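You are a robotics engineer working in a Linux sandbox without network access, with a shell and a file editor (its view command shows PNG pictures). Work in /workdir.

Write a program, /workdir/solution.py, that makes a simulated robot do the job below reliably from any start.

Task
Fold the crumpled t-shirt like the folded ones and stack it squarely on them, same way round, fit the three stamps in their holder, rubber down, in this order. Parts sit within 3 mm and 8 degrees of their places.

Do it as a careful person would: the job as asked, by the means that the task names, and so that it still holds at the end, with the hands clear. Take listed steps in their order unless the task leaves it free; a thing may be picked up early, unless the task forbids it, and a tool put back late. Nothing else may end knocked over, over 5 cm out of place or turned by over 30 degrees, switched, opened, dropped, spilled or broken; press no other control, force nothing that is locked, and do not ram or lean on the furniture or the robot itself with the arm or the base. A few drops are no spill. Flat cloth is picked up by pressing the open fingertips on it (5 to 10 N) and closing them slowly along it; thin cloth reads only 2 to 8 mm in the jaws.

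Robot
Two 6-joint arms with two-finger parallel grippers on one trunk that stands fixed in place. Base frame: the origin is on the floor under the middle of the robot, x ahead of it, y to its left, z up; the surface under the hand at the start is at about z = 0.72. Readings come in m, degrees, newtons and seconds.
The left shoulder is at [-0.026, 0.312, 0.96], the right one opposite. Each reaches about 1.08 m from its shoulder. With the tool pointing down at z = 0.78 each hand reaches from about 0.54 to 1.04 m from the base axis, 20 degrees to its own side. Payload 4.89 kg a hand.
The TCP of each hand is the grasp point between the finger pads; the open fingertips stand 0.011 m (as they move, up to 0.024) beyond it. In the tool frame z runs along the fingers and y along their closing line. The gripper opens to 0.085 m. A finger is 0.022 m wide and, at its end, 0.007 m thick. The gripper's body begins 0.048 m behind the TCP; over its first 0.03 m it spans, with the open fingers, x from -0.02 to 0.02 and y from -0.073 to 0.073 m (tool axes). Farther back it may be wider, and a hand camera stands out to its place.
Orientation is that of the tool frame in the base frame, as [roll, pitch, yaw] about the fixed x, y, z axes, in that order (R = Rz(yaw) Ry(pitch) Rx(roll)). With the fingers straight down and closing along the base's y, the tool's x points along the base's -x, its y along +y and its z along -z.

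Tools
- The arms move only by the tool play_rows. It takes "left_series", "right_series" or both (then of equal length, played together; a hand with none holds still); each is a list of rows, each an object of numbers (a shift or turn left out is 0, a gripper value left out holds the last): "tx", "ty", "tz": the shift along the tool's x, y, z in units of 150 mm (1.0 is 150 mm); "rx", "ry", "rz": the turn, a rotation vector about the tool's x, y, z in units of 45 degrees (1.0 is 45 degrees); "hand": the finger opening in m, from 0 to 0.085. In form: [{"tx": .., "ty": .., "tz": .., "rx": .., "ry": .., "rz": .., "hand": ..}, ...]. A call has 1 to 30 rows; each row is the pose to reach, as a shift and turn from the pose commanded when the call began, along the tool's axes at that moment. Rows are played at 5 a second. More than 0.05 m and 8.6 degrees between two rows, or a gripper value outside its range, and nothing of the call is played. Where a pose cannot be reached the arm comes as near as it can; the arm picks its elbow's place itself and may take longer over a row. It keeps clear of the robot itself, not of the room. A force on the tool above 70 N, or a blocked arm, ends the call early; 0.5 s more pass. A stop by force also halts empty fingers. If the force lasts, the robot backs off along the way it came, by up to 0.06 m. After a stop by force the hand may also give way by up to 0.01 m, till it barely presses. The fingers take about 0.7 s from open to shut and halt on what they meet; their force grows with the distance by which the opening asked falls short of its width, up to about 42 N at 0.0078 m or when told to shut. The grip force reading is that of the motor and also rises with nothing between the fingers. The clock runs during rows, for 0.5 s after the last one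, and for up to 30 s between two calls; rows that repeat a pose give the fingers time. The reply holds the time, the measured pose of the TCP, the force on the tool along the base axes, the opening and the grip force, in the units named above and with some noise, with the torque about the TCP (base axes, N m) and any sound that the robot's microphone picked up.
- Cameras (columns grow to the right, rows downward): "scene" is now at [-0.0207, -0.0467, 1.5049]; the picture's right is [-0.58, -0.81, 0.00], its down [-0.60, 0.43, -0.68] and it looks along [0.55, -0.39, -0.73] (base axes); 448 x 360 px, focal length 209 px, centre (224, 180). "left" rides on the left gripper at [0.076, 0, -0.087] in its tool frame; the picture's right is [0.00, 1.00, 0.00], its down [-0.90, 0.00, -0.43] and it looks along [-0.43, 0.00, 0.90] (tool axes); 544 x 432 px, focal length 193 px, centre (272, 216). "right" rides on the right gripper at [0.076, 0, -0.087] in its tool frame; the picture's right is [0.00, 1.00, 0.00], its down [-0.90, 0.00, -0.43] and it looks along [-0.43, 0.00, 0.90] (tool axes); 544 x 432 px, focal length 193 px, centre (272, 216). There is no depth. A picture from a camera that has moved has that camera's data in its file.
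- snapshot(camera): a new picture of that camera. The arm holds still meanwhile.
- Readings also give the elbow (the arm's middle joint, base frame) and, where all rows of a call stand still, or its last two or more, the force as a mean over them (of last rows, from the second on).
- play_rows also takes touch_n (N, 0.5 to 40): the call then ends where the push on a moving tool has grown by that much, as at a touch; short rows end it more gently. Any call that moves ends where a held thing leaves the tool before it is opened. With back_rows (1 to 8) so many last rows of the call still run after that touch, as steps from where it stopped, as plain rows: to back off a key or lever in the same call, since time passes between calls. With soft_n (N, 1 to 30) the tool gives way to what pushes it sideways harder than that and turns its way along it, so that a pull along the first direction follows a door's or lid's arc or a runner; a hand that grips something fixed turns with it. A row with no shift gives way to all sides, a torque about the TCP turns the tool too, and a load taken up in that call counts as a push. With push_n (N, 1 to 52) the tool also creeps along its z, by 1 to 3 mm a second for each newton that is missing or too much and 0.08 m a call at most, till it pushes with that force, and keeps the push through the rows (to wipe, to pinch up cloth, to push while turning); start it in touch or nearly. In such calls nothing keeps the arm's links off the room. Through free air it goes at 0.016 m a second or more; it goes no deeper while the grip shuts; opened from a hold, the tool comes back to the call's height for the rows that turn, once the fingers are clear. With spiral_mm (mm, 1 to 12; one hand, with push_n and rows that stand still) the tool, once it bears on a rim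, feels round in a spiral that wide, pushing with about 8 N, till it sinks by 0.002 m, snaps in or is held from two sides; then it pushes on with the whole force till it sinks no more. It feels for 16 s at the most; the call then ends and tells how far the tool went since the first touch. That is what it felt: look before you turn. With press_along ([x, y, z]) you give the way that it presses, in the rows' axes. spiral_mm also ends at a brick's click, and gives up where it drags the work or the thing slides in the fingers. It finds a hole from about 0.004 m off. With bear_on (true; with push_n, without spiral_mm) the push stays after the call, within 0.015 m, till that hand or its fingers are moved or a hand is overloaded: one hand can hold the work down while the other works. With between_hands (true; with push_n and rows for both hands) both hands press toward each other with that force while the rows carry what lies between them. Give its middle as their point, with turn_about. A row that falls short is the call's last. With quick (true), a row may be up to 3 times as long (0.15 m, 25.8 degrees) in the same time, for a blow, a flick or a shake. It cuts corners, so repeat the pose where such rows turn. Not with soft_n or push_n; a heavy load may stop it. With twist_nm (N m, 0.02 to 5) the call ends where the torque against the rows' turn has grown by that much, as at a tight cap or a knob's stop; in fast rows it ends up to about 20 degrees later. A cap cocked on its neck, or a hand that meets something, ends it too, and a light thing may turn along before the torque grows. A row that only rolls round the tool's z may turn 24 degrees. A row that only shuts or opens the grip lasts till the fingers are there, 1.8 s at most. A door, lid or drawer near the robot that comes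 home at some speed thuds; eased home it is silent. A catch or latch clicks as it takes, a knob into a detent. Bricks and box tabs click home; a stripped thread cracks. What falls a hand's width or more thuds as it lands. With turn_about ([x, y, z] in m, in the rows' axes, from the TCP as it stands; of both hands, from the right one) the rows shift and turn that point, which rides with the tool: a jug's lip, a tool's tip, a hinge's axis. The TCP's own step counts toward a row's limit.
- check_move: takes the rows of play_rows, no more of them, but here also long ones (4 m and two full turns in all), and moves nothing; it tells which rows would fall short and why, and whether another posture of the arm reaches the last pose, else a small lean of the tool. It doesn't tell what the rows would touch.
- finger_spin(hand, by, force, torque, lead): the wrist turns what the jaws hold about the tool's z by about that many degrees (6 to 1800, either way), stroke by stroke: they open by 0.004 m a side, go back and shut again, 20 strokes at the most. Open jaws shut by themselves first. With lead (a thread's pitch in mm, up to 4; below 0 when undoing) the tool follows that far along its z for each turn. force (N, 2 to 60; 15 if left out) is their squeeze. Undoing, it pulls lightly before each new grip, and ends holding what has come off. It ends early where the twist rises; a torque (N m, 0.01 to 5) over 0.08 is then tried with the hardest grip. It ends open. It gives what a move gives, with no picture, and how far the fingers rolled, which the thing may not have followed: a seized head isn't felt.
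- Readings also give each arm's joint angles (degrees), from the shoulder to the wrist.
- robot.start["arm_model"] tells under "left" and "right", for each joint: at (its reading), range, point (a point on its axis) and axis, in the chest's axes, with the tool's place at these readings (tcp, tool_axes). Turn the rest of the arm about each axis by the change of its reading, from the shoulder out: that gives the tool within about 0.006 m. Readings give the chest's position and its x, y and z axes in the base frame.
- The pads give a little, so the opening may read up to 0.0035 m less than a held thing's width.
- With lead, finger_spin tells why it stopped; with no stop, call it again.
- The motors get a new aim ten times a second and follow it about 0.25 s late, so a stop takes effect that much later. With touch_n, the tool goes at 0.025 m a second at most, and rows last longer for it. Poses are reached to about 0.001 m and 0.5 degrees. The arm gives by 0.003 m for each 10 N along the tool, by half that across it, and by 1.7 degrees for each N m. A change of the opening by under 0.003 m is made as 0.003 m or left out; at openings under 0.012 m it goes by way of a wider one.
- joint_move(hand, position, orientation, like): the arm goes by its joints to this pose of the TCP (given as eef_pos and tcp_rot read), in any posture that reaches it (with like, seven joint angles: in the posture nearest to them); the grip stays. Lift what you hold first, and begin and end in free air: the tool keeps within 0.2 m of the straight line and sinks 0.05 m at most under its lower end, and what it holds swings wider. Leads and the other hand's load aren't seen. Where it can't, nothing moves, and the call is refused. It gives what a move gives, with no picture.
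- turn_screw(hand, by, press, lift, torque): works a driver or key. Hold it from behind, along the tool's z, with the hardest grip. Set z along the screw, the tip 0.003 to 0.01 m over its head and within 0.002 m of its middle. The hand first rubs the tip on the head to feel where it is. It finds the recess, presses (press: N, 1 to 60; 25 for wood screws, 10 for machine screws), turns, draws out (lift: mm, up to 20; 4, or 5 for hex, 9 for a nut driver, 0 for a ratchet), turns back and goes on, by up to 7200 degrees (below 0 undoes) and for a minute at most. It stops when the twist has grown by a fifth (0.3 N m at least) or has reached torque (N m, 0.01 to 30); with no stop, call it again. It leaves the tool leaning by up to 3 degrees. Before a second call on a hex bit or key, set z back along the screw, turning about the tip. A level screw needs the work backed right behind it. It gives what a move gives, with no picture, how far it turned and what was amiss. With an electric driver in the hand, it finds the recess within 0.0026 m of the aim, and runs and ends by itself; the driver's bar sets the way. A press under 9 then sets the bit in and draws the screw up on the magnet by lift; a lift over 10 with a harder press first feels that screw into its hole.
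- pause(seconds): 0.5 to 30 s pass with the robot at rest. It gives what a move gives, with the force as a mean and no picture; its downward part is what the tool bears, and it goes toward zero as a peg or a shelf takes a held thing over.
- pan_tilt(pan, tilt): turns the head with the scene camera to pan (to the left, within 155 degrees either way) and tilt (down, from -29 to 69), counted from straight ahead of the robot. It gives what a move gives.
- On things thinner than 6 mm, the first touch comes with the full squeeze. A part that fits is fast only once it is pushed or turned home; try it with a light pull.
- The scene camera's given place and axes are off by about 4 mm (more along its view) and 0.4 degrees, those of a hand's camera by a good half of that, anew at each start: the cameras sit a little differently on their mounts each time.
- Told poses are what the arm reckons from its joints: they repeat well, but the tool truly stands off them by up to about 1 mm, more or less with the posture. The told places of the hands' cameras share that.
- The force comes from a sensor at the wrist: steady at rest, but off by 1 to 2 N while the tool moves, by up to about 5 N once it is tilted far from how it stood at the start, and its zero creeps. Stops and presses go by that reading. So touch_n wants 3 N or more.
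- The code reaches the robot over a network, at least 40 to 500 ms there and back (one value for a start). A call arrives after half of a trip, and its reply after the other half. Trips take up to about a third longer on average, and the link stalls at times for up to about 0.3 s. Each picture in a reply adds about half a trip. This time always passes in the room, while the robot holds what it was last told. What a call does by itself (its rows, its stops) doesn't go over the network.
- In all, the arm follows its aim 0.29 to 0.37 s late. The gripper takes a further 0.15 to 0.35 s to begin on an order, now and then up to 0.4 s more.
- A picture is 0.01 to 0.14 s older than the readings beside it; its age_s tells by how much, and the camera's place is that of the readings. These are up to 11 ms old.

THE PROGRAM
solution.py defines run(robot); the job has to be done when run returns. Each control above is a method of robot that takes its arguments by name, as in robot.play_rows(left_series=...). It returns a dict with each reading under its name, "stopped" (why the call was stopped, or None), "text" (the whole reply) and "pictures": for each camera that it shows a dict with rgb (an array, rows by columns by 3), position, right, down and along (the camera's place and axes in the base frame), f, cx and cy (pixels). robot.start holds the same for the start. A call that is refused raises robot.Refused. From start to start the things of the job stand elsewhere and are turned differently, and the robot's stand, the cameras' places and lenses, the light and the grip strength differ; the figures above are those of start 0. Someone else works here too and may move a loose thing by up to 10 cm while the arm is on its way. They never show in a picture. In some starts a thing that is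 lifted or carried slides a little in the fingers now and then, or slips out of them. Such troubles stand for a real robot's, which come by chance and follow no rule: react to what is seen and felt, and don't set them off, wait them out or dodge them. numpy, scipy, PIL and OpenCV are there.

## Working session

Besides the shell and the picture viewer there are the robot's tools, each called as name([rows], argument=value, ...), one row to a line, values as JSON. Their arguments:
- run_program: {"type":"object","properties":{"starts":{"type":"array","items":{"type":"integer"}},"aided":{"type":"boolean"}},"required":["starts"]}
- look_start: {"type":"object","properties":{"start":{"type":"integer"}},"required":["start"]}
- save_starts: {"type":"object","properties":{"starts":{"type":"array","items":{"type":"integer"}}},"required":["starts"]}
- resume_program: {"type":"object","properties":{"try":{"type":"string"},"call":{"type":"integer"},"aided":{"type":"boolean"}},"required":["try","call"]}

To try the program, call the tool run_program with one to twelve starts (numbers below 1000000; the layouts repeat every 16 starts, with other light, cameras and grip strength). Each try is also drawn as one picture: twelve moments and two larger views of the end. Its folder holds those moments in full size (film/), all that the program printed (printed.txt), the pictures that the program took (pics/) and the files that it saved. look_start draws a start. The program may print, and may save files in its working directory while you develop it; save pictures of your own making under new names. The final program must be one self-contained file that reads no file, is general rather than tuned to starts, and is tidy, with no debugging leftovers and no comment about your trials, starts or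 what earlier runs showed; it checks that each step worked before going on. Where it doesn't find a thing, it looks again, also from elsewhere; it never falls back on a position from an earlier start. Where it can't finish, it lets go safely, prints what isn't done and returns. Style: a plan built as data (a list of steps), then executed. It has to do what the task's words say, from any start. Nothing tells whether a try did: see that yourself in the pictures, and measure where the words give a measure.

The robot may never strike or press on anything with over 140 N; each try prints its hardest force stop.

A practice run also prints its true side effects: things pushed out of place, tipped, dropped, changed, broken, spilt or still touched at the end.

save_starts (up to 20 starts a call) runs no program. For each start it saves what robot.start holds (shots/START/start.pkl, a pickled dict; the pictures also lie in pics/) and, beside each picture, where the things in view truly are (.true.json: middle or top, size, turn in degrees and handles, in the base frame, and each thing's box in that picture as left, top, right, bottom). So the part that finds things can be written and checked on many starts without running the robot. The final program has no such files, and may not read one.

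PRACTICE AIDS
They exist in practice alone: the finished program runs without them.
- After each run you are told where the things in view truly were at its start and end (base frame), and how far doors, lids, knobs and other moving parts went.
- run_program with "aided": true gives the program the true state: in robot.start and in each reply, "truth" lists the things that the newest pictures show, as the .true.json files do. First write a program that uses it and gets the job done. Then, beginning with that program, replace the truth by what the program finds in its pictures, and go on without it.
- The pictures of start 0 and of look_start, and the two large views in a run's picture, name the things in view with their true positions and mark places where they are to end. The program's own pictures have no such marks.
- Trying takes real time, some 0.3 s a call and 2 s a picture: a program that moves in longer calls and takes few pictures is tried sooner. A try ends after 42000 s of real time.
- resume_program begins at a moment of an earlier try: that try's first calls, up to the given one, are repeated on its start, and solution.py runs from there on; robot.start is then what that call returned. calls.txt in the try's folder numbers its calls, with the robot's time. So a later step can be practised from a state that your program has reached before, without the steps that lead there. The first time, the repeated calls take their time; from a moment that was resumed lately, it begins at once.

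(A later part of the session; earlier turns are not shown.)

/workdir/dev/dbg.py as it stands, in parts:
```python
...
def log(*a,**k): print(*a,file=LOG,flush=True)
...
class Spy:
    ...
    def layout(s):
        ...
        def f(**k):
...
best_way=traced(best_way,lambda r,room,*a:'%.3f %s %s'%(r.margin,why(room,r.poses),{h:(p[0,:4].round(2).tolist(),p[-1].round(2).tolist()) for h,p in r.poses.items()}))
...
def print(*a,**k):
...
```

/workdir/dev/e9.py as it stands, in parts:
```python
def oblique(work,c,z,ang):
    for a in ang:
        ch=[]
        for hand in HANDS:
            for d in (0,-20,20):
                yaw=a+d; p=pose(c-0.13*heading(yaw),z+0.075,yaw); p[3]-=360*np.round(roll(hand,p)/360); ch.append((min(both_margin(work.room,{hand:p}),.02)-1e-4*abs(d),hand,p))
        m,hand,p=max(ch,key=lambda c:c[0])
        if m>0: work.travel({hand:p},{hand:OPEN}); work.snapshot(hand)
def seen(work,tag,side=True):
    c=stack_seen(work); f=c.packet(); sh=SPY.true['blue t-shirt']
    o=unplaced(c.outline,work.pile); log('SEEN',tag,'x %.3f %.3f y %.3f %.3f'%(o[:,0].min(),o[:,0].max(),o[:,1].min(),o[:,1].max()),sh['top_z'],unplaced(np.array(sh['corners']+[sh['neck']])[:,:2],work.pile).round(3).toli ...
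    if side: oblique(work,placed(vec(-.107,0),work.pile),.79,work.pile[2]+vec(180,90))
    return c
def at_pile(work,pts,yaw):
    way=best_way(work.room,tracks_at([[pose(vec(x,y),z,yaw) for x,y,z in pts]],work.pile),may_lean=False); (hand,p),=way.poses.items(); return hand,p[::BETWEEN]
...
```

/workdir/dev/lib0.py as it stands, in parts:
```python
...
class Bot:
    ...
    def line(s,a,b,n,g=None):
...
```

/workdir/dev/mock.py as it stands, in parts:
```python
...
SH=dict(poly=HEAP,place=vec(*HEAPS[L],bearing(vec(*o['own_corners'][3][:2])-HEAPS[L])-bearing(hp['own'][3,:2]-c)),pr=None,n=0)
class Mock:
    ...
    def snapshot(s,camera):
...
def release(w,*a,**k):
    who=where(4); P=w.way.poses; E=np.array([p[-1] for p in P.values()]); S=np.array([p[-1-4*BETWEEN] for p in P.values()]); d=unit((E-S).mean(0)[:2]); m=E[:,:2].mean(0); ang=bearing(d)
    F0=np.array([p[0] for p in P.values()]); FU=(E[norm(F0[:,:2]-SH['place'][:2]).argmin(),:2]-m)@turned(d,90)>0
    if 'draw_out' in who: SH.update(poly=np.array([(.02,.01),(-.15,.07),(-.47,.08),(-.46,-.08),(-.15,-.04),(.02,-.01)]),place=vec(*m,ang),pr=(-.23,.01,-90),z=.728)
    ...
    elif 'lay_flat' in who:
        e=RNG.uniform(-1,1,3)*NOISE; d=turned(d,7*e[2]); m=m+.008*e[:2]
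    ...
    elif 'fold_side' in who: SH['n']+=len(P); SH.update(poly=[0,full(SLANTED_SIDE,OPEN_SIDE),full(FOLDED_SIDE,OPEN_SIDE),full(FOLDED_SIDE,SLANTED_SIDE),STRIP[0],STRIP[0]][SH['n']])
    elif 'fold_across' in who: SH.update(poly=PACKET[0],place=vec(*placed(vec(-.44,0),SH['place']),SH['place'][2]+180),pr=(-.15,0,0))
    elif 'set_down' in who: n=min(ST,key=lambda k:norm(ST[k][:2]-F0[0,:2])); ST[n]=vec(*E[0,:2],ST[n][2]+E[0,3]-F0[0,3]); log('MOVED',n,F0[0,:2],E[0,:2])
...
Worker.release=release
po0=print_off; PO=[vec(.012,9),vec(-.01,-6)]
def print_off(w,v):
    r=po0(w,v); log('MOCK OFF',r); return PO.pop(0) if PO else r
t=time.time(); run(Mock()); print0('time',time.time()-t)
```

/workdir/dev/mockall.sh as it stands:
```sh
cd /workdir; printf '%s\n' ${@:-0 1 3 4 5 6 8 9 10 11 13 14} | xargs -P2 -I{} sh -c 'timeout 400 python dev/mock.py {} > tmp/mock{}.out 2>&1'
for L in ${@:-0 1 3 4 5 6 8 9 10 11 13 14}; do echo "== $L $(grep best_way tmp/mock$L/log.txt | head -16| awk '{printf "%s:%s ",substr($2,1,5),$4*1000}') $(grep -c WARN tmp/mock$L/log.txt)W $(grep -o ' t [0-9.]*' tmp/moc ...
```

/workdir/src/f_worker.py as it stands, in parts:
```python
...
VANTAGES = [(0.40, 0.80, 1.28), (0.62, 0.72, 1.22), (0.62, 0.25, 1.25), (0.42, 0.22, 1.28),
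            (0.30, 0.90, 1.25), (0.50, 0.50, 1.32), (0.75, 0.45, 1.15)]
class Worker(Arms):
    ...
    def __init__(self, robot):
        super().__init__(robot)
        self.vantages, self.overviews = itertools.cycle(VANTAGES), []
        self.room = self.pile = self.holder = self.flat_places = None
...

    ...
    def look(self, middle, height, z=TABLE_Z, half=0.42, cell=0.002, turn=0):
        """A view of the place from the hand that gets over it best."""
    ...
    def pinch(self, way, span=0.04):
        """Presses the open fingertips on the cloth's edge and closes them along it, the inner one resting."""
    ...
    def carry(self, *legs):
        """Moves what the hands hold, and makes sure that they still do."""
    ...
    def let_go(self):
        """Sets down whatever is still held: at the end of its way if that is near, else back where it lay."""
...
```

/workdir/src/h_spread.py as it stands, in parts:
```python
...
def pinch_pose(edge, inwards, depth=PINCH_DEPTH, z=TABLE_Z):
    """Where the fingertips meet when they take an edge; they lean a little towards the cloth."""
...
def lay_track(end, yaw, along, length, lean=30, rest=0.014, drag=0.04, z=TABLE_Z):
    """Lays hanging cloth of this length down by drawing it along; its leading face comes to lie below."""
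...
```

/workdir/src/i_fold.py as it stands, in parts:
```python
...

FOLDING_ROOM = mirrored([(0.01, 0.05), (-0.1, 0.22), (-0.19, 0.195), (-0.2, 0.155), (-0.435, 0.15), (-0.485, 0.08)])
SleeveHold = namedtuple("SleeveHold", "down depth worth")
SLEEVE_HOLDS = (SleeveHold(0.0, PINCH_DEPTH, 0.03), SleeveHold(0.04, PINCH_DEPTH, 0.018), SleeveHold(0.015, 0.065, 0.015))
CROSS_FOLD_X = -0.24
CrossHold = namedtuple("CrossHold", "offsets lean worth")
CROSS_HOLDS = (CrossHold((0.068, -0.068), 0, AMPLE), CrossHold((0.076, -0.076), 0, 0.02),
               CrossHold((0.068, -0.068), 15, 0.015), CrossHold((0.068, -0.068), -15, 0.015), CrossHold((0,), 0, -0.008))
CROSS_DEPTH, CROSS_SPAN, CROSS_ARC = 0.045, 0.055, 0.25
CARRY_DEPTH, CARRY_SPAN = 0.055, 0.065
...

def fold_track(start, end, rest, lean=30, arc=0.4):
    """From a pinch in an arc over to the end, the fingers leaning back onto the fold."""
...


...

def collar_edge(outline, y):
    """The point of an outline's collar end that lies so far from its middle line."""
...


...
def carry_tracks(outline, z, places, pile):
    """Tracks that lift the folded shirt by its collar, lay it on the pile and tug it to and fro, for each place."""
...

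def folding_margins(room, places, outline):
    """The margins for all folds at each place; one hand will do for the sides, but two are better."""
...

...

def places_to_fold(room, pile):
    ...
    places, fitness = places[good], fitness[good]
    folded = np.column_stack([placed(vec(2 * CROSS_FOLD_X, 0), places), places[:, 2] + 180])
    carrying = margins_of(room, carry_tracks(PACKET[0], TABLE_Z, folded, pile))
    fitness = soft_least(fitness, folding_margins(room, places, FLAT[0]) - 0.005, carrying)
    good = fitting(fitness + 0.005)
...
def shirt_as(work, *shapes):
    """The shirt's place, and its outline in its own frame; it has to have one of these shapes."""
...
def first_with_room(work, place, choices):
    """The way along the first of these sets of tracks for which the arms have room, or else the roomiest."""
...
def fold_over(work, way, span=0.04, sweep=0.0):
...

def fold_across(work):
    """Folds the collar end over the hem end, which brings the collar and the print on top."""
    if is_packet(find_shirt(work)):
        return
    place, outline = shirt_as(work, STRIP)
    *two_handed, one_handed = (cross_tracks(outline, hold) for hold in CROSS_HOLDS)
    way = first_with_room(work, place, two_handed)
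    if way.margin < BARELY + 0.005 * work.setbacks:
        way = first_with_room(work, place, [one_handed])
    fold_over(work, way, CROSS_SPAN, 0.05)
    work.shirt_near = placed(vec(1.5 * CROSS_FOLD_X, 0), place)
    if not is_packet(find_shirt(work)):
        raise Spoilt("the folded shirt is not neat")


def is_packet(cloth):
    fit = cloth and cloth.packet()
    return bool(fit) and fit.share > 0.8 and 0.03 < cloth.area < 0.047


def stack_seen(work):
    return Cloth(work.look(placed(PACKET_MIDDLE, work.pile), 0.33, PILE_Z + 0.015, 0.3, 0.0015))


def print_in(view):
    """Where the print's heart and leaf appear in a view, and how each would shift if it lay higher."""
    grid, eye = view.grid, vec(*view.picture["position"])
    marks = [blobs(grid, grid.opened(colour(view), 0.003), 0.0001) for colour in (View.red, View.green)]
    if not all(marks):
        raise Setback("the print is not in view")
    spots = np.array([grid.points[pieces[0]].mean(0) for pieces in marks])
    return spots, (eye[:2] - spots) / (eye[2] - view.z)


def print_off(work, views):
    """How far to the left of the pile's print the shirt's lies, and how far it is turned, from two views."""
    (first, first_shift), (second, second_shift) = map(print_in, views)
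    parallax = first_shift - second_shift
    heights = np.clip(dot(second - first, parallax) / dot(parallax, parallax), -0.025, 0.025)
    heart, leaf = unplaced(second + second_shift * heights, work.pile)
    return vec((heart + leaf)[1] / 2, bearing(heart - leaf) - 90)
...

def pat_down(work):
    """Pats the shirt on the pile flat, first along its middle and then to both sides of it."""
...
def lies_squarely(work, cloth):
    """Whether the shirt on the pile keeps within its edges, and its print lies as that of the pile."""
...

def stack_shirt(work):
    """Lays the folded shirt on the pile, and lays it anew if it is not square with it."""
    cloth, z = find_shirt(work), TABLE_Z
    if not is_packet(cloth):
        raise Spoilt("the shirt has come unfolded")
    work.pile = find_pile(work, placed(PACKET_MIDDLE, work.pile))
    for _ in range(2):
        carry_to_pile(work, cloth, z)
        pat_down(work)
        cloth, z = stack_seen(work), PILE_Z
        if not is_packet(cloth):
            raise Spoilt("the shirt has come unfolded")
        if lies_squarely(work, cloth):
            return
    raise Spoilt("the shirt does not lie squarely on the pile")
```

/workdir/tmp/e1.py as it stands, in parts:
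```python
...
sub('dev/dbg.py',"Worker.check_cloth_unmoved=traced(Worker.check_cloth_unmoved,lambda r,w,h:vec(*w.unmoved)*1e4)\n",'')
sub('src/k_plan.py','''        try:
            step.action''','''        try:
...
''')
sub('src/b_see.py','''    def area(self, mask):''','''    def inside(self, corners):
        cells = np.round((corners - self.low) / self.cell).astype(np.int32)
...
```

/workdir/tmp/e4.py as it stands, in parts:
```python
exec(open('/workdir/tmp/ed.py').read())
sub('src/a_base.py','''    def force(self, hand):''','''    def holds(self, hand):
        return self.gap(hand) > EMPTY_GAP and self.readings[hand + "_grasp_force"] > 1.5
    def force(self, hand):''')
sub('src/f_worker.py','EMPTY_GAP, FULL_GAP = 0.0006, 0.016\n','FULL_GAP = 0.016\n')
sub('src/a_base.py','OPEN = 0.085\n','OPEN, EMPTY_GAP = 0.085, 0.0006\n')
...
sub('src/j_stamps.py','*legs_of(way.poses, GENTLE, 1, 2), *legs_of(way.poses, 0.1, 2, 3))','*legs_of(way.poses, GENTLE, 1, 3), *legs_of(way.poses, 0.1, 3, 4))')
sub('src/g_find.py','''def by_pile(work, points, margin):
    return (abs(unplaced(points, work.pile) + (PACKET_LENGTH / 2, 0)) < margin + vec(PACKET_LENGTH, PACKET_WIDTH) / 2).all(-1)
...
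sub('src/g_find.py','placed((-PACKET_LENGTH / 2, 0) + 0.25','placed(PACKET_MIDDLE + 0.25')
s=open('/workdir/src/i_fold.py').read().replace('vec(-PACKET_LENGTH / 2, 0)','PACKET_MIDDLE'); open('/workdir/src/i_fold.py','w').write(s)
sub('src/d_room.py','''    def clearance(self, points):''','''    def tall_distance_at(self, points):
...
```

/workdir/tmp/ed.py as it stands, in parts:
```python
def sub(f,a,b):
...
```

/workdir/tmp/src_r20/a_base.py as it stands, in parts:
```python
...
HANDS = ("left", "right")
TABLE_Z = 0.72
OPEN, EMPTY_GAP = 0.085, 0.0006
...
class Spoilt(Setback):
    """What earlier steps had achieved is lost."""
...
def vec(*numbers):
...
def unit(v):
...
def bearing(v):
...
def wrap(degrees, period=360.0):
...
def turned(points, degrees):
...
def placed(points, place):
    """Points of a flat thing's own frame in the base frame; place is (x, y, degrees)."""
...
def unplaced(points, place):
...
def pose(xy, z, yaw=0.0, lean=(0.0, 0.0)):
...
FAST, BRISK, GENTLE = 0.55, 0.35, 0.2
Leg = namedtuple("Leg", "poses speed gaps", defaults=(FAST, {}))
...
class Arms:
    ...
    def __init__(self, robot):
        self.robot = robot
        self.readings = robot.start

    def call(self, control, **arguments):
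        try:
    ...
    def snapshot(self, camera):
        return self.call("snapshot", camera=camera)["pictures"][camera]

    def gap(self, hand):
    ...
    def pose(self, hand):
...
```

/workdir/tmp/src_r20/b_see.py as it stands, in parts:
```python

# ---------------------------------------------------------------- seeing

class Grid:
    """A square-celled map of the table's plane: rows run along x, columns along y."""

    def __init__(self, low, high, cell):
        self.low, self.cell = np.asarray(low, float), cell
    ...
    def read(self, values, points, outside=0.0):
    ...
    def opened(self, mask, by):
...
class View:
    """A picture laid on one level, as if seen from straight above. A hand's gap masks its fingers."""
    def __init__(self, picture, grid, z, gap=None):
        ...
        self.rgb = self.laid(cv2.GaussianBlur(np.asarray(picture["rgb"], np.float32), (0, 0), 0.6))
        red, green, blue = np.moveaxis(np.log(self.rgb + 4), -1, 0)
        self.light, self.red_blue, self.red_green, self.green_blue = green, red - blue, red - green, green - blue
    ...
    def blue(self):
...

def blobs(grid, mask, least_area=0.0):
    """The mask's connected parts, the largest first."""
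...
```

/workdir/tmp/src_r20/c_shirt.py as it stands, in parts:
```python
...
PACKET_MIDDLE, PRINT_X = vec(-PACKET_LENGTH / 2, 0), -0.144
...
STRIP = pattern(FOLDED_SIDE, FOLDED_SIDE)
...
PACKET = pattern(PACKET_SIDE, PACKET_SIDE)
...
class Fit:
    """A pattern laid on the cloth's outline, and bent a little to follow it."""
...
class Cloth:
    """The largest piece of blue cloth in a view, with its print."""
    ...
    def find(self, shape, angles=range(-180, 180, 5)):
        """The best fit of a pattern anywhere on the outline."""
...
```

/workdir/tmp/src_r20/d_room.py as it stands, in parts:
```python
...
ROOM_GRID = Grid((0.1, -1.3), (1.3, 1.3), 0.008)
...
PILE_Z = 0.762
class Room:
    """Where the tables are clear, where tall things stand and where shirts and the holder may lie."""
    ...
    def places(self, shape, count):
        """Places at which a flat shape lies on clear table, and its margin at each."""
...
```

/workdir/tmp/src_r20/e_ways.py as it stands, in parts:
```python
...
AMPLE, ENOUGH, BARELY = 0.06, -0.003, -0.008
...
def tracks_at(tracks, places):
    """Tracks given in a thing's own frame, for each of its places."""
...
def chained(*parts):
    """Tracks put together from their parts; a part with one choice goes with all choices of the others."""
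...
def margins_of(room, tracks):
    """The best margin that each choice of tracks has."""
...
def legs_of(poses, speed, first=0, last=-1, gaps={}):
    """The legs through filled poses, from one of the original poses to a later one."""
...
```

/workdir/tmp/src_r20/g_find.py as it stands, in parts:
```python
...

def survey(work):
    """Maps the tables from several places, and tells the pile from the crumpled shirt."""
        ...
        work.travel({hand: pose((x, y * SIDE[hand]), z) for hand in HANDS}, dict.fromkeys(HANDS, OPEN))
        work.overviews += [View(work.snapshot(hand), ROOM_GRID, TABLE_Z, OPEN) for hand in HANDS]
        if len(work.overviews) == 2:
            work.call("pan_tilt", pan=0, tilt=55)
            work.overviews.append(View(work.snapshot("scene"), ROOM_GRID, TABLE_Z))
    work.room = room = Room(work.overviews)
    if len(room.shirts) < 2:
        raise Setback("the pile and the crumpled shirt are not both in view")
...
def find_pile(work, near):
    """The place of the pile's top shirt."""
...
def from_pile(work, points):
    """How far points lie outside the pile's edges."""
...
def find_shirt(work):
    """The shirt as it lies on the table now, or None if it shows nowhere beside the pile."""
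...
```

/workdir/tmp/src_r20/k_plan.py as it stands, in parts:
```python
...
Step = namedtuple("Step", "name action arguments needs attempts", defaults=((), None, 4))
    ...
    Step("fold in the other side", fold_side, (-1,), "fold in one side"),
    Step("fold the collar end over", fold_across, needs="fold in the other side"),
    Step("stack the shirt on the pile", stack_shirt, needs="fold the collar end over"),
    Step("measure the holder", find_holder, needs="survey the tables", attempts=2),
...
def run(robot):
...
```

```bash
cd /workdir && cp -r src tmp/src_r21 && python - <<'EOF'
exec(open('/workdir/tmp/ed.py').read())
# colour balance
sub('src/b_see.py','''        red, green, blue = np.moveaxis(np.log(self.rgb + 4), -1, 0)''','''        red, green, blue = np.moveaxis(np.log(self.rgb + 4) + np.float32(picture.get("balance", 0)), -1, 0)''')
sub('src/b_see.py','''def blobs(grid, mask''','''def colour_balance(views):
    """What has to be added to one camera's log colours to give the shirts in its views their usual tint."""
    tints = np.vstack([np.dstack([view.red_green, 0 * view.light, -view.green_blue])[view.grid.opened(view.blue(), 0.02)]
                       for view in views])
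    return np.clip(SHIRT_TINT - np.median(tints, 0), -0.1, 0.1) if len(tints) > 150 else np.zeros(3)


def blobs(grid, mask''')
sub('src/b_see.py','''# ---------------------------------------------------------------- seeing

''','''# ---------------------------------------------------------------- seeing

SHIRT_TINT = vec(-0.305, 0, 0.075)


''')
sub('src/a_base.py','''        self.readings = robot.start
''','''        self.readings = robot.start
        self.balances = {}
''')
sub('src/a_base.py','''        return self.call("snapshot", camera=camera)["pictures"][camera]
''','''        return {**self.call("snapshot", camera=camera)["pictures"][camera], "balance": self.balances.get(camera, 0)}
''')
sub('src/f_worker.py','''self.vantages, self.overviews = itertools.cycle(VANTAGES), []''','''self.vantages, self.overviews = itertools.cycle(VANTAGES), {"left": [], "right": [], "scene": []}''')
sub('src/g_find.py','''        work.overviews += [View(work.snapshot(hand), ROOM_GRID, TABLE_Z, OPEN) for hand in HANDS]
        if len(work.overviews) == 2:
            work.call("pan_tilt", pan=0, tilt=55)
            work.overviews.append(View(work.snapshot("scene"), ROOM_GRID, TABLE_Z))
    work.room = room = Room(work.overviews)
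''','''        for hand in HANDS:
            work.overviews[hand].append(work.snapshot(hand))
        if not work.overviews["scene"]:
            work.call("pan_tilt", pan=0, tilt=55)
            work.overviews["scene"].append(work.snapshot("scene"))
    views = []
    for camera, pictures in work.overviews.items():
        work.balances[camera] = colour_balance(overviews(camera, pictures, 0))
        views += overviews(camera, pictures, work.balances[camera])
    work.room = room = Room(views)
''')
sub('src/g_find.py','''def survey(work):''','''def overviews(camera, pictures, balance):
    gap = OPEN if camera in HANDS else None
    return [View({**picture, "balance": balance}, ROOM_GRID, TABLE_Z, gap) for picture in pictures]


def survey(work):''')
# hem over, turn over
s=open('src/i_fold.py').read()
s=s.replace("(-0.435, 0.15), (-0.485, 0.08)])","(-0.435, 0.15), (-0.45, 0.08)])").replace("[(0.01, 0.05), (-0.1, 0.22)","[(0.015, 0.07), (-0.1, 0.22)")
s=s.replace("CROSS_FOLD_X = -0.24","CROSS_FOLD_X = -0.228")
a=s.index('CROSS_DEPTH, CROSS_SPAN'); b=s.index('def fold_track')
s=s[:a]+'''CROSS_DEPTH, CROSS_SPAN, CROSS_ARC = 0.04, 0.05, 0.35
CARRY_DEPTH, CARRY_SPAN = 0.05, 0.06
LAY_X = -0.062
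PAT_SPOTS = np.array([(-0.18, 0), (-0.125, 0), (-0.07, 0)])


'''+s[b:]
a=s.index('def collar_edge'); b=s.index('def folding_margins')
s=s[:a]+'''def end_edge(outline, y, end):
    """The point of an outline's collar end (1) or hem end (-1) that lies so far from its middle line."""
    return outline[np.argmin(abs(outline[:, 1] - y) + (end * outline[:, 0] < (end * outline[:, 0]).max() - 0.06))]


def cross_tracks(outline, hold):
    """Tracks that fold the hem end over the collar end."""
    tracks = []
    for y in hold.offsets:
        start = pinch_pose(end_edge(outline, y, -1), vec(1, 0), CROSS_DEPTH)
        tracks.append(fold_track(start, vec(2 * CROSS_FOLD_X - start[0] - 0.004, 1.04 * start[1]), 0.021, 15, CROSS_ARC))
        tracks[-1][1:, 5] += hold.lean * vec(0.5, 1, 1, 1) - 6 * np.sign(y)
    return tracks


def turning_tracks(outline, places, z, goal, goal_z):
    """Tracks that lift the folded shirt by its collar and lay it down the other side up, for each of its places."""
    start = pinch_pose(end_edge(outline, 0, 1), vec(-1, 0), CARRY_DEPTH, z)
    lift = [start, pose(start[:2] - (0.1, 0), PILE_Z + 0.22, start[3])]
    lay = lay_track(vec(LAY_X, 0), start[3] + 180, vec(1, 0), 0.16, 20, 0.018, 0.01, goal_z)
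    lay[0, 2] = PILE_Z + 0.21
    return chained(tracks_at([lift], places), tracks_at([lay], goal))


'''+s[b:]
s=s.replace('''    folded = np.column_stack([placed(vec(2 * CROSS_FOLD_X, 0), places), places[:, 2] + 180])
    carrying = margins_of(room, carry_tracks(PACKET[0], TABLE_Z, folded, pile))
''','''    carrying = margins_of(room, turning_tracks(PACKET[0], places, TABLE_Z, pile, PILE_Z))
''')
a=s.index('def fold_across'); b=s.index('def pat_down')
s=s[:a]+'''def fold_across(work):
    """Folds the hem end over the collar end; the print stays underneath."""
    if packet_on_table(work):
        return
    place, outline = shirt_as(work, STRIP)
    *two_handed, one_handed = (cross_tracks(outline, hold) for hold in CROSS_HOLDS)
    way = first_with_room(work, place, two_handed)
    if way.margin < BARELY + 0.005 * work.setbacks:
        way = first_with_room(work, place, [one_handed])
    fold_over(work, way, CROSS_SPAN, 0.05)
    work.shirt_near = placed(PACKET_MIDDLE, place)
    if not packet_on_table(work):
        raise Spoilt("the folded shirt is not neat")


def neat(cloth, fit):
    return fit if fit and fit.share > 0.8 and 0.03 < cloth.area < 0.047 else None


def packet_on_table(work):
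    """The fit of the shirt if it lies neatly folded on the table with its print down, else None."""
    cloth = find_shirt(work)
    return cloth and not cloth.print and neat(cloth, cloth.find(PACKET, work.shirt_angle + np.arange(-20, 21, 5)))


def stack_seen(work):
    return Cloth(work.look(placed(PACKET_MIDDLE, work.pile), 0.33, PILE_Z + 0.015, 0.3, 0.0015))


def turn_over(work, cloth, place, z, goal, goal_z):
    """Lifts the folded shirt by its collar and lays it at the goal the other side up, so that its curl falls open."""
    way = best_way(work.room, turning_tracks(unplaced(cloth.outline, place), place, z, goal, goal_z))
    if way.margin < BARELY:
        raise Spoilt("the folded shirt lies out of reach")
    work.cloth = cloth
    work.pinch(way, CARRY_SPAN)
    work.carry(*legs_of(way.poses, GENTLE, 0, 1), *legs_of(way.poses, 0.3, 1, 2))
    work.carry(*legs_of(way.poses, 0.15, 2))
    work.release(sweep=0.06)


'''+s[b:]
a=s.index('def stack_shirt')
s=s[:a]+'''def stack_shirt(work):
    """Turns the folded shirt over onto the pile; if it is not square with it, takes it back and does so again."""
    for tries_left in (2, 1, 0):
        packet = packet_on_table(work)
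        if not packet:
            raise Spoilt("the shirt has come unfolded")
        cloth, work.pile = work.cloth, find_pile(work, placed(PACKET_MIDDLE, work.pile))
        turn_over(work, cloth, packet.place, TABLE_Z, work.pile, PILE_Z)
        pat_down(work)
        cloth = stack_seen(work)
        stacked = neat(cloth, cloth.packet())
        if stacked and lies_squarely(work, cloth):
            return
        if not stacked or not tries_left:
            raise Spoilt("the shirt does not lie squarely on the pile")
        turn_over(work, cloth, stacked.place, PILE_Z, packet.place, TABLE_Z)
'''
open('src/i_fold.py','w').write(s)
sub('src/k_plan.py','Step("fold the collar end over", fold_across','Step("fold the hem end over", fold_across')
sub('src/k_plan.py','needs="fold the collar end over"','needs="fold the hem end over"')
sub('dev/mock.py',"""    elif 'fold_across' in who: SH.update(poly=PACKET[0],place=vec(*placed(vec(-.44,0),SH['place']),SH['place'][2]+180),pr=(-.15,0,0))""","""    elif 'fold_across' in who: SH.update(poly=PACKET[0],pr=None)
    elif 'turn_over' in who:
        on=E[0,2]>.785; d=unit(list(P.values())[0][-1,:2]-list(P.values())[0][-3,:2]); SH.update(place=vec(*(m+.062*d),bearing(d)),z=.777 if on else .728,pr=(-.144,0,0) if on else None)""")
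s=open('dev/mock.py').read(); a=s.index('po0=print_off'); b=s.index('t=time.time(); run(')
open('dev/mock.py','w').write(s[:a]+s[b:])
EOF
cat > dev/e15.py <<'EOF'

CAP=112
def seen(work,tag,target,z1):
    c=Cloth(work.look(placed(PACKET_MIDDLE,target),0.3,z1+.02,0.19,0.0015)); sh=SPY.true['blue t-shirt']; f=c.packet() or Fit(c,PACKET,target)
    o=unplaced(c.outline,target); log('SEEN',SPY.n,tag,target.round(4).tolist(),z1,'x %.3f %.3f y %.3f %.3f'%(o[:,0].min(),o[:,0].max(),o[:,1].min(),o[:,1].max()),'thick %.0f'%((sh['top_z']-z1)*1000),'share %.2f'%(f.share if f else 0))
    log('   corners',unplaced(np.array(sh['corners']+[sh['neck']])[:,:2],target).round(3).tolist(),{k:v for k,v in sh.items() if k not in('own_corners','corners')},SPY.true.get('folded blue t-shirt'))
    return c,f
def turn_over(work,cloth,place,z,goal,goal_z,v):
    way=best_way(work.room,turning_tracks(unplaced(cloth.outline,place),place,z,goal,goal_z))
    if way.margin<BARELY-.01: raise Spoilt("the folded shirt lies out of reach")
    (hand,poses),=way.poses.items(); work.cloth=cloth; work.pinch(way,CARRY_SPAN)
    work.carry(*legs_of(way.poses,GENTLE,0,1),*legs_of(way.poses,.3,1,2))
    slack=[poses[-1]+pose(turned(vec(-.035,y),goal[2]),-.002) for y in ((.008,-.008,0) if v=='saw' else ())]
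    work.carry(*legs_of(way.poses,.15,2),*(Leg({hand:p},.15) for b in slack for p in (b,poses[-1]))); work.snapshot(hand)
    work.release(sweep=.06)
def stack_shirt(work):
    packet=packet_on_table(work)
    if not packet: raise Spoilt("the shirt has come unfolded")
    home=packet.place; cloth=work.cloth; seen(work,'folded',home,TABLE_Z)
    work.pile=find_pile(work,placed(PACKET_MIDDLE,work.pile)); V=['plain','saw'][::1 if LAYOUT%2 else -1]
    try:
      for k in range(2):
        turn_over(work,cloth,packet.place,TABLE_Z,work.pile,PILE_Z,V[k]); seen(work,V[k],work.pile,PILE_Z)
        pat_down(work); cloth,f=seen(work,'pats',work.pile,PILE_Z)
        if not cloth.print: log('NOT PACKET'); break
        log('SQUARE',lies_squarely(work,cloth),from_pile(work,cloth.outline).max(),unplaced(cloth.print.middle,work.pile),wrap(bearing(cloth.print.collarwards)-work.pile[2]))
        if k: break
        turn_over(work,cloth,f.place,PILE_Z,home,TABLE_Z,'plain'); cloth,packet=seen(work,'back',home,TABLE_Z)
    except Setback as e: log('PRINT',e); work.let_go()
def setup(spy):
    global LAYOUT; LAYOUT=spy.layout()
PLAN=[s._replace(action=stack_shirt) if s.name.startswith('stack') else s for s in PLAN]
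PLAN=PLAN[:7]+PLAN[-1:]
EOF
sh dev/build.sh dev/dbg.py && NOISE=1 SEED=3 sh dev/mockall.sh 3 14 9 6; grep -h "turn_over best_way\|places_to_fold \[" tmp/mock{3,14,9,6}/log.txt | cut -c1-200
```

```text
1993 solution.py
== 3 draw_:30 broad:54 lay_f:50 first:32 first:-38 first:128 first:16 first:27 turn_:48 pat_d:76 stamp:107 stamp:93 stamp:70  0W  t 305.6
== 14 stamp:84 draw_:55 broad:20 lay_f:28 first:13 first:11 first:33 turn_:37 pat_d:18 stamp:86 stamp:94 stamp:69  0W  t 336.8
== 9 stamp:82 draw_:80 broad:10 lay_f:15 first:-5 first:-4 first:-17 first:-17 first:6 first:-32 first:-24 first:-28 first:-2 first:-4 first:-4 first:24  0W  t 354.2
== 6 stamp:56 stamp:44 draw_:30 broad:26 lay_f:40 first:-12 first:143 first:-20 first:28 first:-8 first:151 first:-29 first:21 first:13 turn_:109 pat_d:65  0W  t 377.6
  # survey places_to_fold [  0.382   0.306 170.   ] [ 0.008 -0.004] cpu 38.9
  # turn_over best_way 0.048 apart@2.0:48,lself@3.8:54 {'left': ([0.39, 0.23, 0.75, -95.83], [0.44, -0.15, 0.8, -89.18, -20.0, -0.29])} cpu 0.1
  # survey places_to_fold [  0.682   0.054 -10.   ] [-0.006 -0.017] cpu 42.9
  # make_room places_to_fold [   0.296    0.063 -150.   ] [ 0.006 -0.004] cpu 51.2
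  # make_room places_to_fold [   0.296    0.063 -150.   ] [ 0.006 -0.004] cpu 49.8
  # turn_over best_way 0.037 lself@0.0:56,lnear@0.0:58 {'left': ([0.31, 0.17, 0.75, 106.33], [0.38, 0.59, 0.8, 93.68, -19.96, -33.28])} cpu 0.2
  # survey places_to_fold [  0.672   0.095 -30.   ] [-0.011 -0.018] cpu 40.3
  # make_room places_to_fold [   0.285    0.048 -140.   ] [-0.007 -0.015] cpu 45.4
  # make_room places_to_fold [   0.285    0.048 -140.   ] [-0.007 -0.016] cpu 50.5
  # turn_over best_way 0.020 lroll@2.0:20,lself@0.0:84 {'left': ([0.33, 0.09, 0.75, -48.58], [0.4, 0.7, 0.79, -89.34, -52.0, -0.23])} cpu 0.1
  # survey places_to_fold [  0.615   0.136 120.   ] [-0.014 -0.026] cpu 30.2
  # make_room places_to_fold [   0.446   -0.01  -170.   ] [-0.    -0.011] cpu 35.0
  # make_room places_to_fold [   0.446   -0.01  -170.   ] [-0.    -0.011] cpu 42.2
  # turn_over best_way 0.109 lself@1.5:112,lnear@5.0:112 {'left': ([0.51, 0.01, 0.75, -84.37], [0.39, 0.24, 0.8, -44.5, -14.02, -14.27])} cpu 0.1
```

```bash
cd /workdir && wc -l src/*.py && cat dev/e15.py && cat dev/dbg.py
```

```text
  320 src/a_base.py
  147 src/b_see.py
   95 src/c_parts.py
  173 src/c_shirt.py
   99 src/d_room.py
  197 src/e_ways.py
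  132 src/f_worker.py
  105 src/g_find.py
  274 src/h_spread.py
  208 src/i_fold.py
  127 src/j_stamps.py
   42 src/k_plan.py
 1919 total

CAP=112
def seen(work,tag,target,z1):
    c=Cloth(work.look(placed(PACKET_MIDDLE,target),0.3,z1+.02,0.19,0.0015)); sh=SPY.true['blue t-shirt']; f=c.packet() or Fit(c,PACKET,target)
    o=unplaced(c.outline,target); log('SEEN',SPY.n,tag,target.round(4).tolist(),z1,'x %.3f %.3f y %.3f %.3f'%(o[:,0].min(),o[:,0].max(),o[:,1].min(),o[:,1].max()),'thick %.0f'%((sh['top_z']-z1)*1000),'share %.2f'%(f.share if f else 0))
    log('   corners',unplaced(np.array(sh['corners']+[sh['neck']])[:,:2],target).round(3).tolist(),{k:v for k,v in sh.items() if k not in('own_corners','corners')},SPY.true.get('folded blue t-shirt'))
    return c,f
def turn_over(work,cloth,place,z,goal,goal_z,v):
    way=best_way(work.room,turning_tracks(unplaced(cloth.outline,place),place,z,goal,goal_z))
    if way.margin<BARELY-.01: raise Spoilt("the folded shirt lies out of reach")
    (hand,poses),=way.poses.items(); work.cloth=cloth; work.pinch(way,CARRY_SPAN)
    work.carry(*legs_of(way.poses,GENTLE,0,1),*legs_of(way.poses,.3,1,2))
    slack=[poses[-1]+pose(turned(vec(-.035,y),goal[2]),-.002) for y in ((.008,-.008,0) if v=='saw' else ())]
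    work.carry(*legs_of(way.poses,.15,2),*(Leg({hand:p},.15) for b in slack for p in (b,poses[-1]))); work.snapshot(hand)
    work.release(sweep=.06)
def stack_shirt(work):
    packet=packet_on_table(work)
    if not packet: raise Spoilt("the shirt has come unfolded")
    home=packet.place; cloth=work.cloth; seen(work,'folded',home,TABLE_Z)
    work.pile=find_pile(work,placed(PACKET_MIDDLE,work.pile)); V=['plain','saw'][::1 if LAYOUT%2 else -1]
    try:
      for k in range(2):
        turn_over(work,cloth,packet.place,TABLE_Z,work.pile,PILE_Z,V[k]); seen(work,V[k],work.pile,PILE_Z)
        pat_down(work); cloth,f=seen(work,'pats',work.pile,PILE_Z)
        if not cloth.print: log('NOT PACKET'); break
        log('SQUARE',lies_squarely(work,cloth),from_pile(work,cloth.outline).max(),unplaced(cloth.print.middle,work.pile),wrap(bearing(cloth.print.collarwards)-work.pile[2]))
        if k: break
        turn_over(work,cloth,f.place,PILE_Z,home,TABLE_Z,'plain'); cloth,packet=seen(work,'back',home,TABLE_Z)
    except Setback as e: log('PRINT',e); work.let_go()
def setup(spy):
    global LAYOUT; LAYOUT=spy.layout()
PLAN=[s._replace(action=stack_shirt) if s.name.startswith('stack') else s for s in PLAN]
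PLAN=PLAN[:7]+PLAN[-1:]

# ---- dev harness
import time, json, traceback, inspect
LOG=open('log.txt','w'); T0=time.time(); CAP=100
np.set_printoptions(precision=3,suppress=True,linewidth=200)
def log(*a,**k): print(*a,file=LOG,flush=True)
HEAPS={0:(.462,-.886),1:(.362,-.058),2:(.385,-.039),3:(.429,-.774),4:(.363,-.822),5:(.376,-.895),6:(.852,-.318),7:(.39,-.868),8:(.392,-.117),9:(.364,-.062),10:(.344,-.027),11:(.424,-.176),12:(.462,-.009),13:(.355,-.019),14:(.41,-.075),15:(.326,-.047)}
SKIP={'play_rows','f','call','snapshot','view','play','move','travel','run','run0','<module>','<listcomp>','<genexpr>','<lambda>','where','w'}
def where(n=2):
    f=inspect.currentframe().f_back; out=[]
    while f and len(out)<n and f.f_code.co_name not in('run0','run'):
        if f.f_code.co_name not in SKIP: out.append(f.f_code.co_name)
        f=f.f_back
    return '-'.join(out[::-1])
class Spy:
    def __init__(s,robot):
        s.r=robot; s.start=robot.start; s.Refused=robot.Refused; s.n=0; s.true={}; s.note(s.start); s.last=s.start
    def note(s,r):
        for t in r.get('truth',[]):
            if t['name']=='folded blue t-shirt' and t['centre'][2]<.74: continue
            s.true[t['name']]=t
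    def layout(s):
        c=s.true['blue t-shirt']['centre'][:2]; return min(HEAPS,key=lambda k:norm(vec(*HEAPS[k])-c))
    def __getattr__(s,name):
        def f(**k):
            t=time.time()
            if t-T0>CAP*60: raise RuntimeError('time cap')
            try: r=getattr(s.r,name)(**k)
            except s.Refused as e: log('REFUSED',name,e); raise
            s.n+=1; s.note(r)
            if 'left_eef_pos' in r: s.last=r
            if name=='check_move': return r
            if name=='snapshot':
                sh=s.true.get('blue t-shirt'); tag=where()
                log(s.n,'snap',k['camera'],tag,*([sh.get('lies_open'),sh.get('top_z')] if sh else []))
                p=dict(r['pictures'][k['camera']]); fn='s%03d_%s_%s'%(s.n,k['camera'],tag)
                cv2.imwrite(fn+'.png',p.pop('rgb')[:,:,::-1]); p={a:np.array(b).tolist() for a,b in p.items()}
                if sh and 'own_corners' in sh: p['own']=sh['own_corners']+[sh['neck']]
                p['gap']=s.last.get(k['camera']+'_finger_gap',0); p['joints']=[s.last[h+'_eef_pos']+s.last[h+'_tcp_rot'] for h in HANDS]; json.dump(s.true,open('true%03d.json'%s.n,'w'))
                json.dump(p,open(fn+'.json','w')); return r
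            log(s.n,where(1),*['%s=%s'%(a.replace('_series','')[:5],b if 'series' not in a else len(b)) for a,b in k.items() if a!='quick'],'real %.0f'%(time.time()-t),'t',r.get('t'),(r.get('stopped') or '').replace('stopped in row','STOP').replace('the force on the tool changed by as much as was asked','touch').split('; the commanded')[0][:110],
              *['%s %s F%s g%s/%s'%(h[0],r.get(h+'_eef_pos'),r.get(h+'_contact_force'),r.get(h+'_finger_gap'),r.get(h+'_grasp_force')) for h in HANDS if h+'_series' in k])
            extra=[l for l in r['text'].split('\n') if l and not l.startswith(('t:','left_','right_','chest','head','left joints','right joints','stopped in'))]
            if extra: log('     ',extra)
            return r
        return f
Worker_check=Worker.check_cloth_unmoved
def traced(fn,show):
    def w(*a,**k):
        t=time.process_time(); r=fn(*a,**k); log('  #',where(1),fn.__name__,show(r,*a),'cpu %.1f'%(time.process_time()-t)); return r
    return w
def why(room,poses):
    P={**PARKED,**poses}; T={'apart':arms_apart(P['left'],P['right'])}
    for h,p in poses.items():
        st=posture(h,p).stretch; m=arm_margin(room,h,p)
        T.update({h[0]+'far':STRETCH_LIMIT+.01-st,h[0]+'near':st-STRETCH_LEAST,h[0]+'roll':.002*(ROLL_LIMIT-abs(roll(h,p))),h[0]+'self':clear_of_itself(arm_links(h,p)),h[0]+'tall':np.where(m<arm_margin(None,h,p),m,1.)})
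    return ','.join('%s@%.1f:%.0f'%(k,T[k].argmin()/BETWEEN,T[k].min()*1000) for k in sorted(T,key=lambda k:T[k].min())[:2])
best_way=traced(best_way,lambda r,room,*a:'%.3f %s %s'%(r.margin,why(room,r.poses),{h:(p[0,:4].round(2).tolist(),p[-1].round(2).tolist()) for h,p in r.poses.items()}))
Cloth.find=traced(Cloth.find,lambda r,c,sh,*a:'%s %.2f %s area %.2f print %s'%([k for k,v in globals().items() if v is sh],r.share,r.place,c.area/SHIRT_AREA,bool(c.print)))
Cloth.packet=traced(Cloth.packet,lambda r,c:r and '%.2f %s area %.4f'%(r.share,r.place,c.area))
agreed_place=traced(agreed_place,lambda r,p,s:'%s from %s'%(r.round(4).tolist(),np.round(p,4).tolist()))
places_to_fold=traced(places_to_fold,lambda r,*a:'%s %s'%(r[0][0],r[1][[0,-1]]))
folding_margins=traced(folding_margins,lambda r,*a:'%.3f'%r.max())
lowest_path=traced(lowest_path,lambda r,w,s,a,b:'%s %s %s %.3f %s'%(a,r[0],b,r[1],w.stamps_near))
run0=run; print0=print
def print(*a,**k):
    if 'file' not in k: log('PRINT',*a)
    print0(*a,**k)
def setup(spy): pass
def run(robot):
    global SPY
    SPY=Spy(robot)
    try: setup(SPY); run0(SPY)
    except Exception: log(traceback.format_exc()); print0('CRASH')
```

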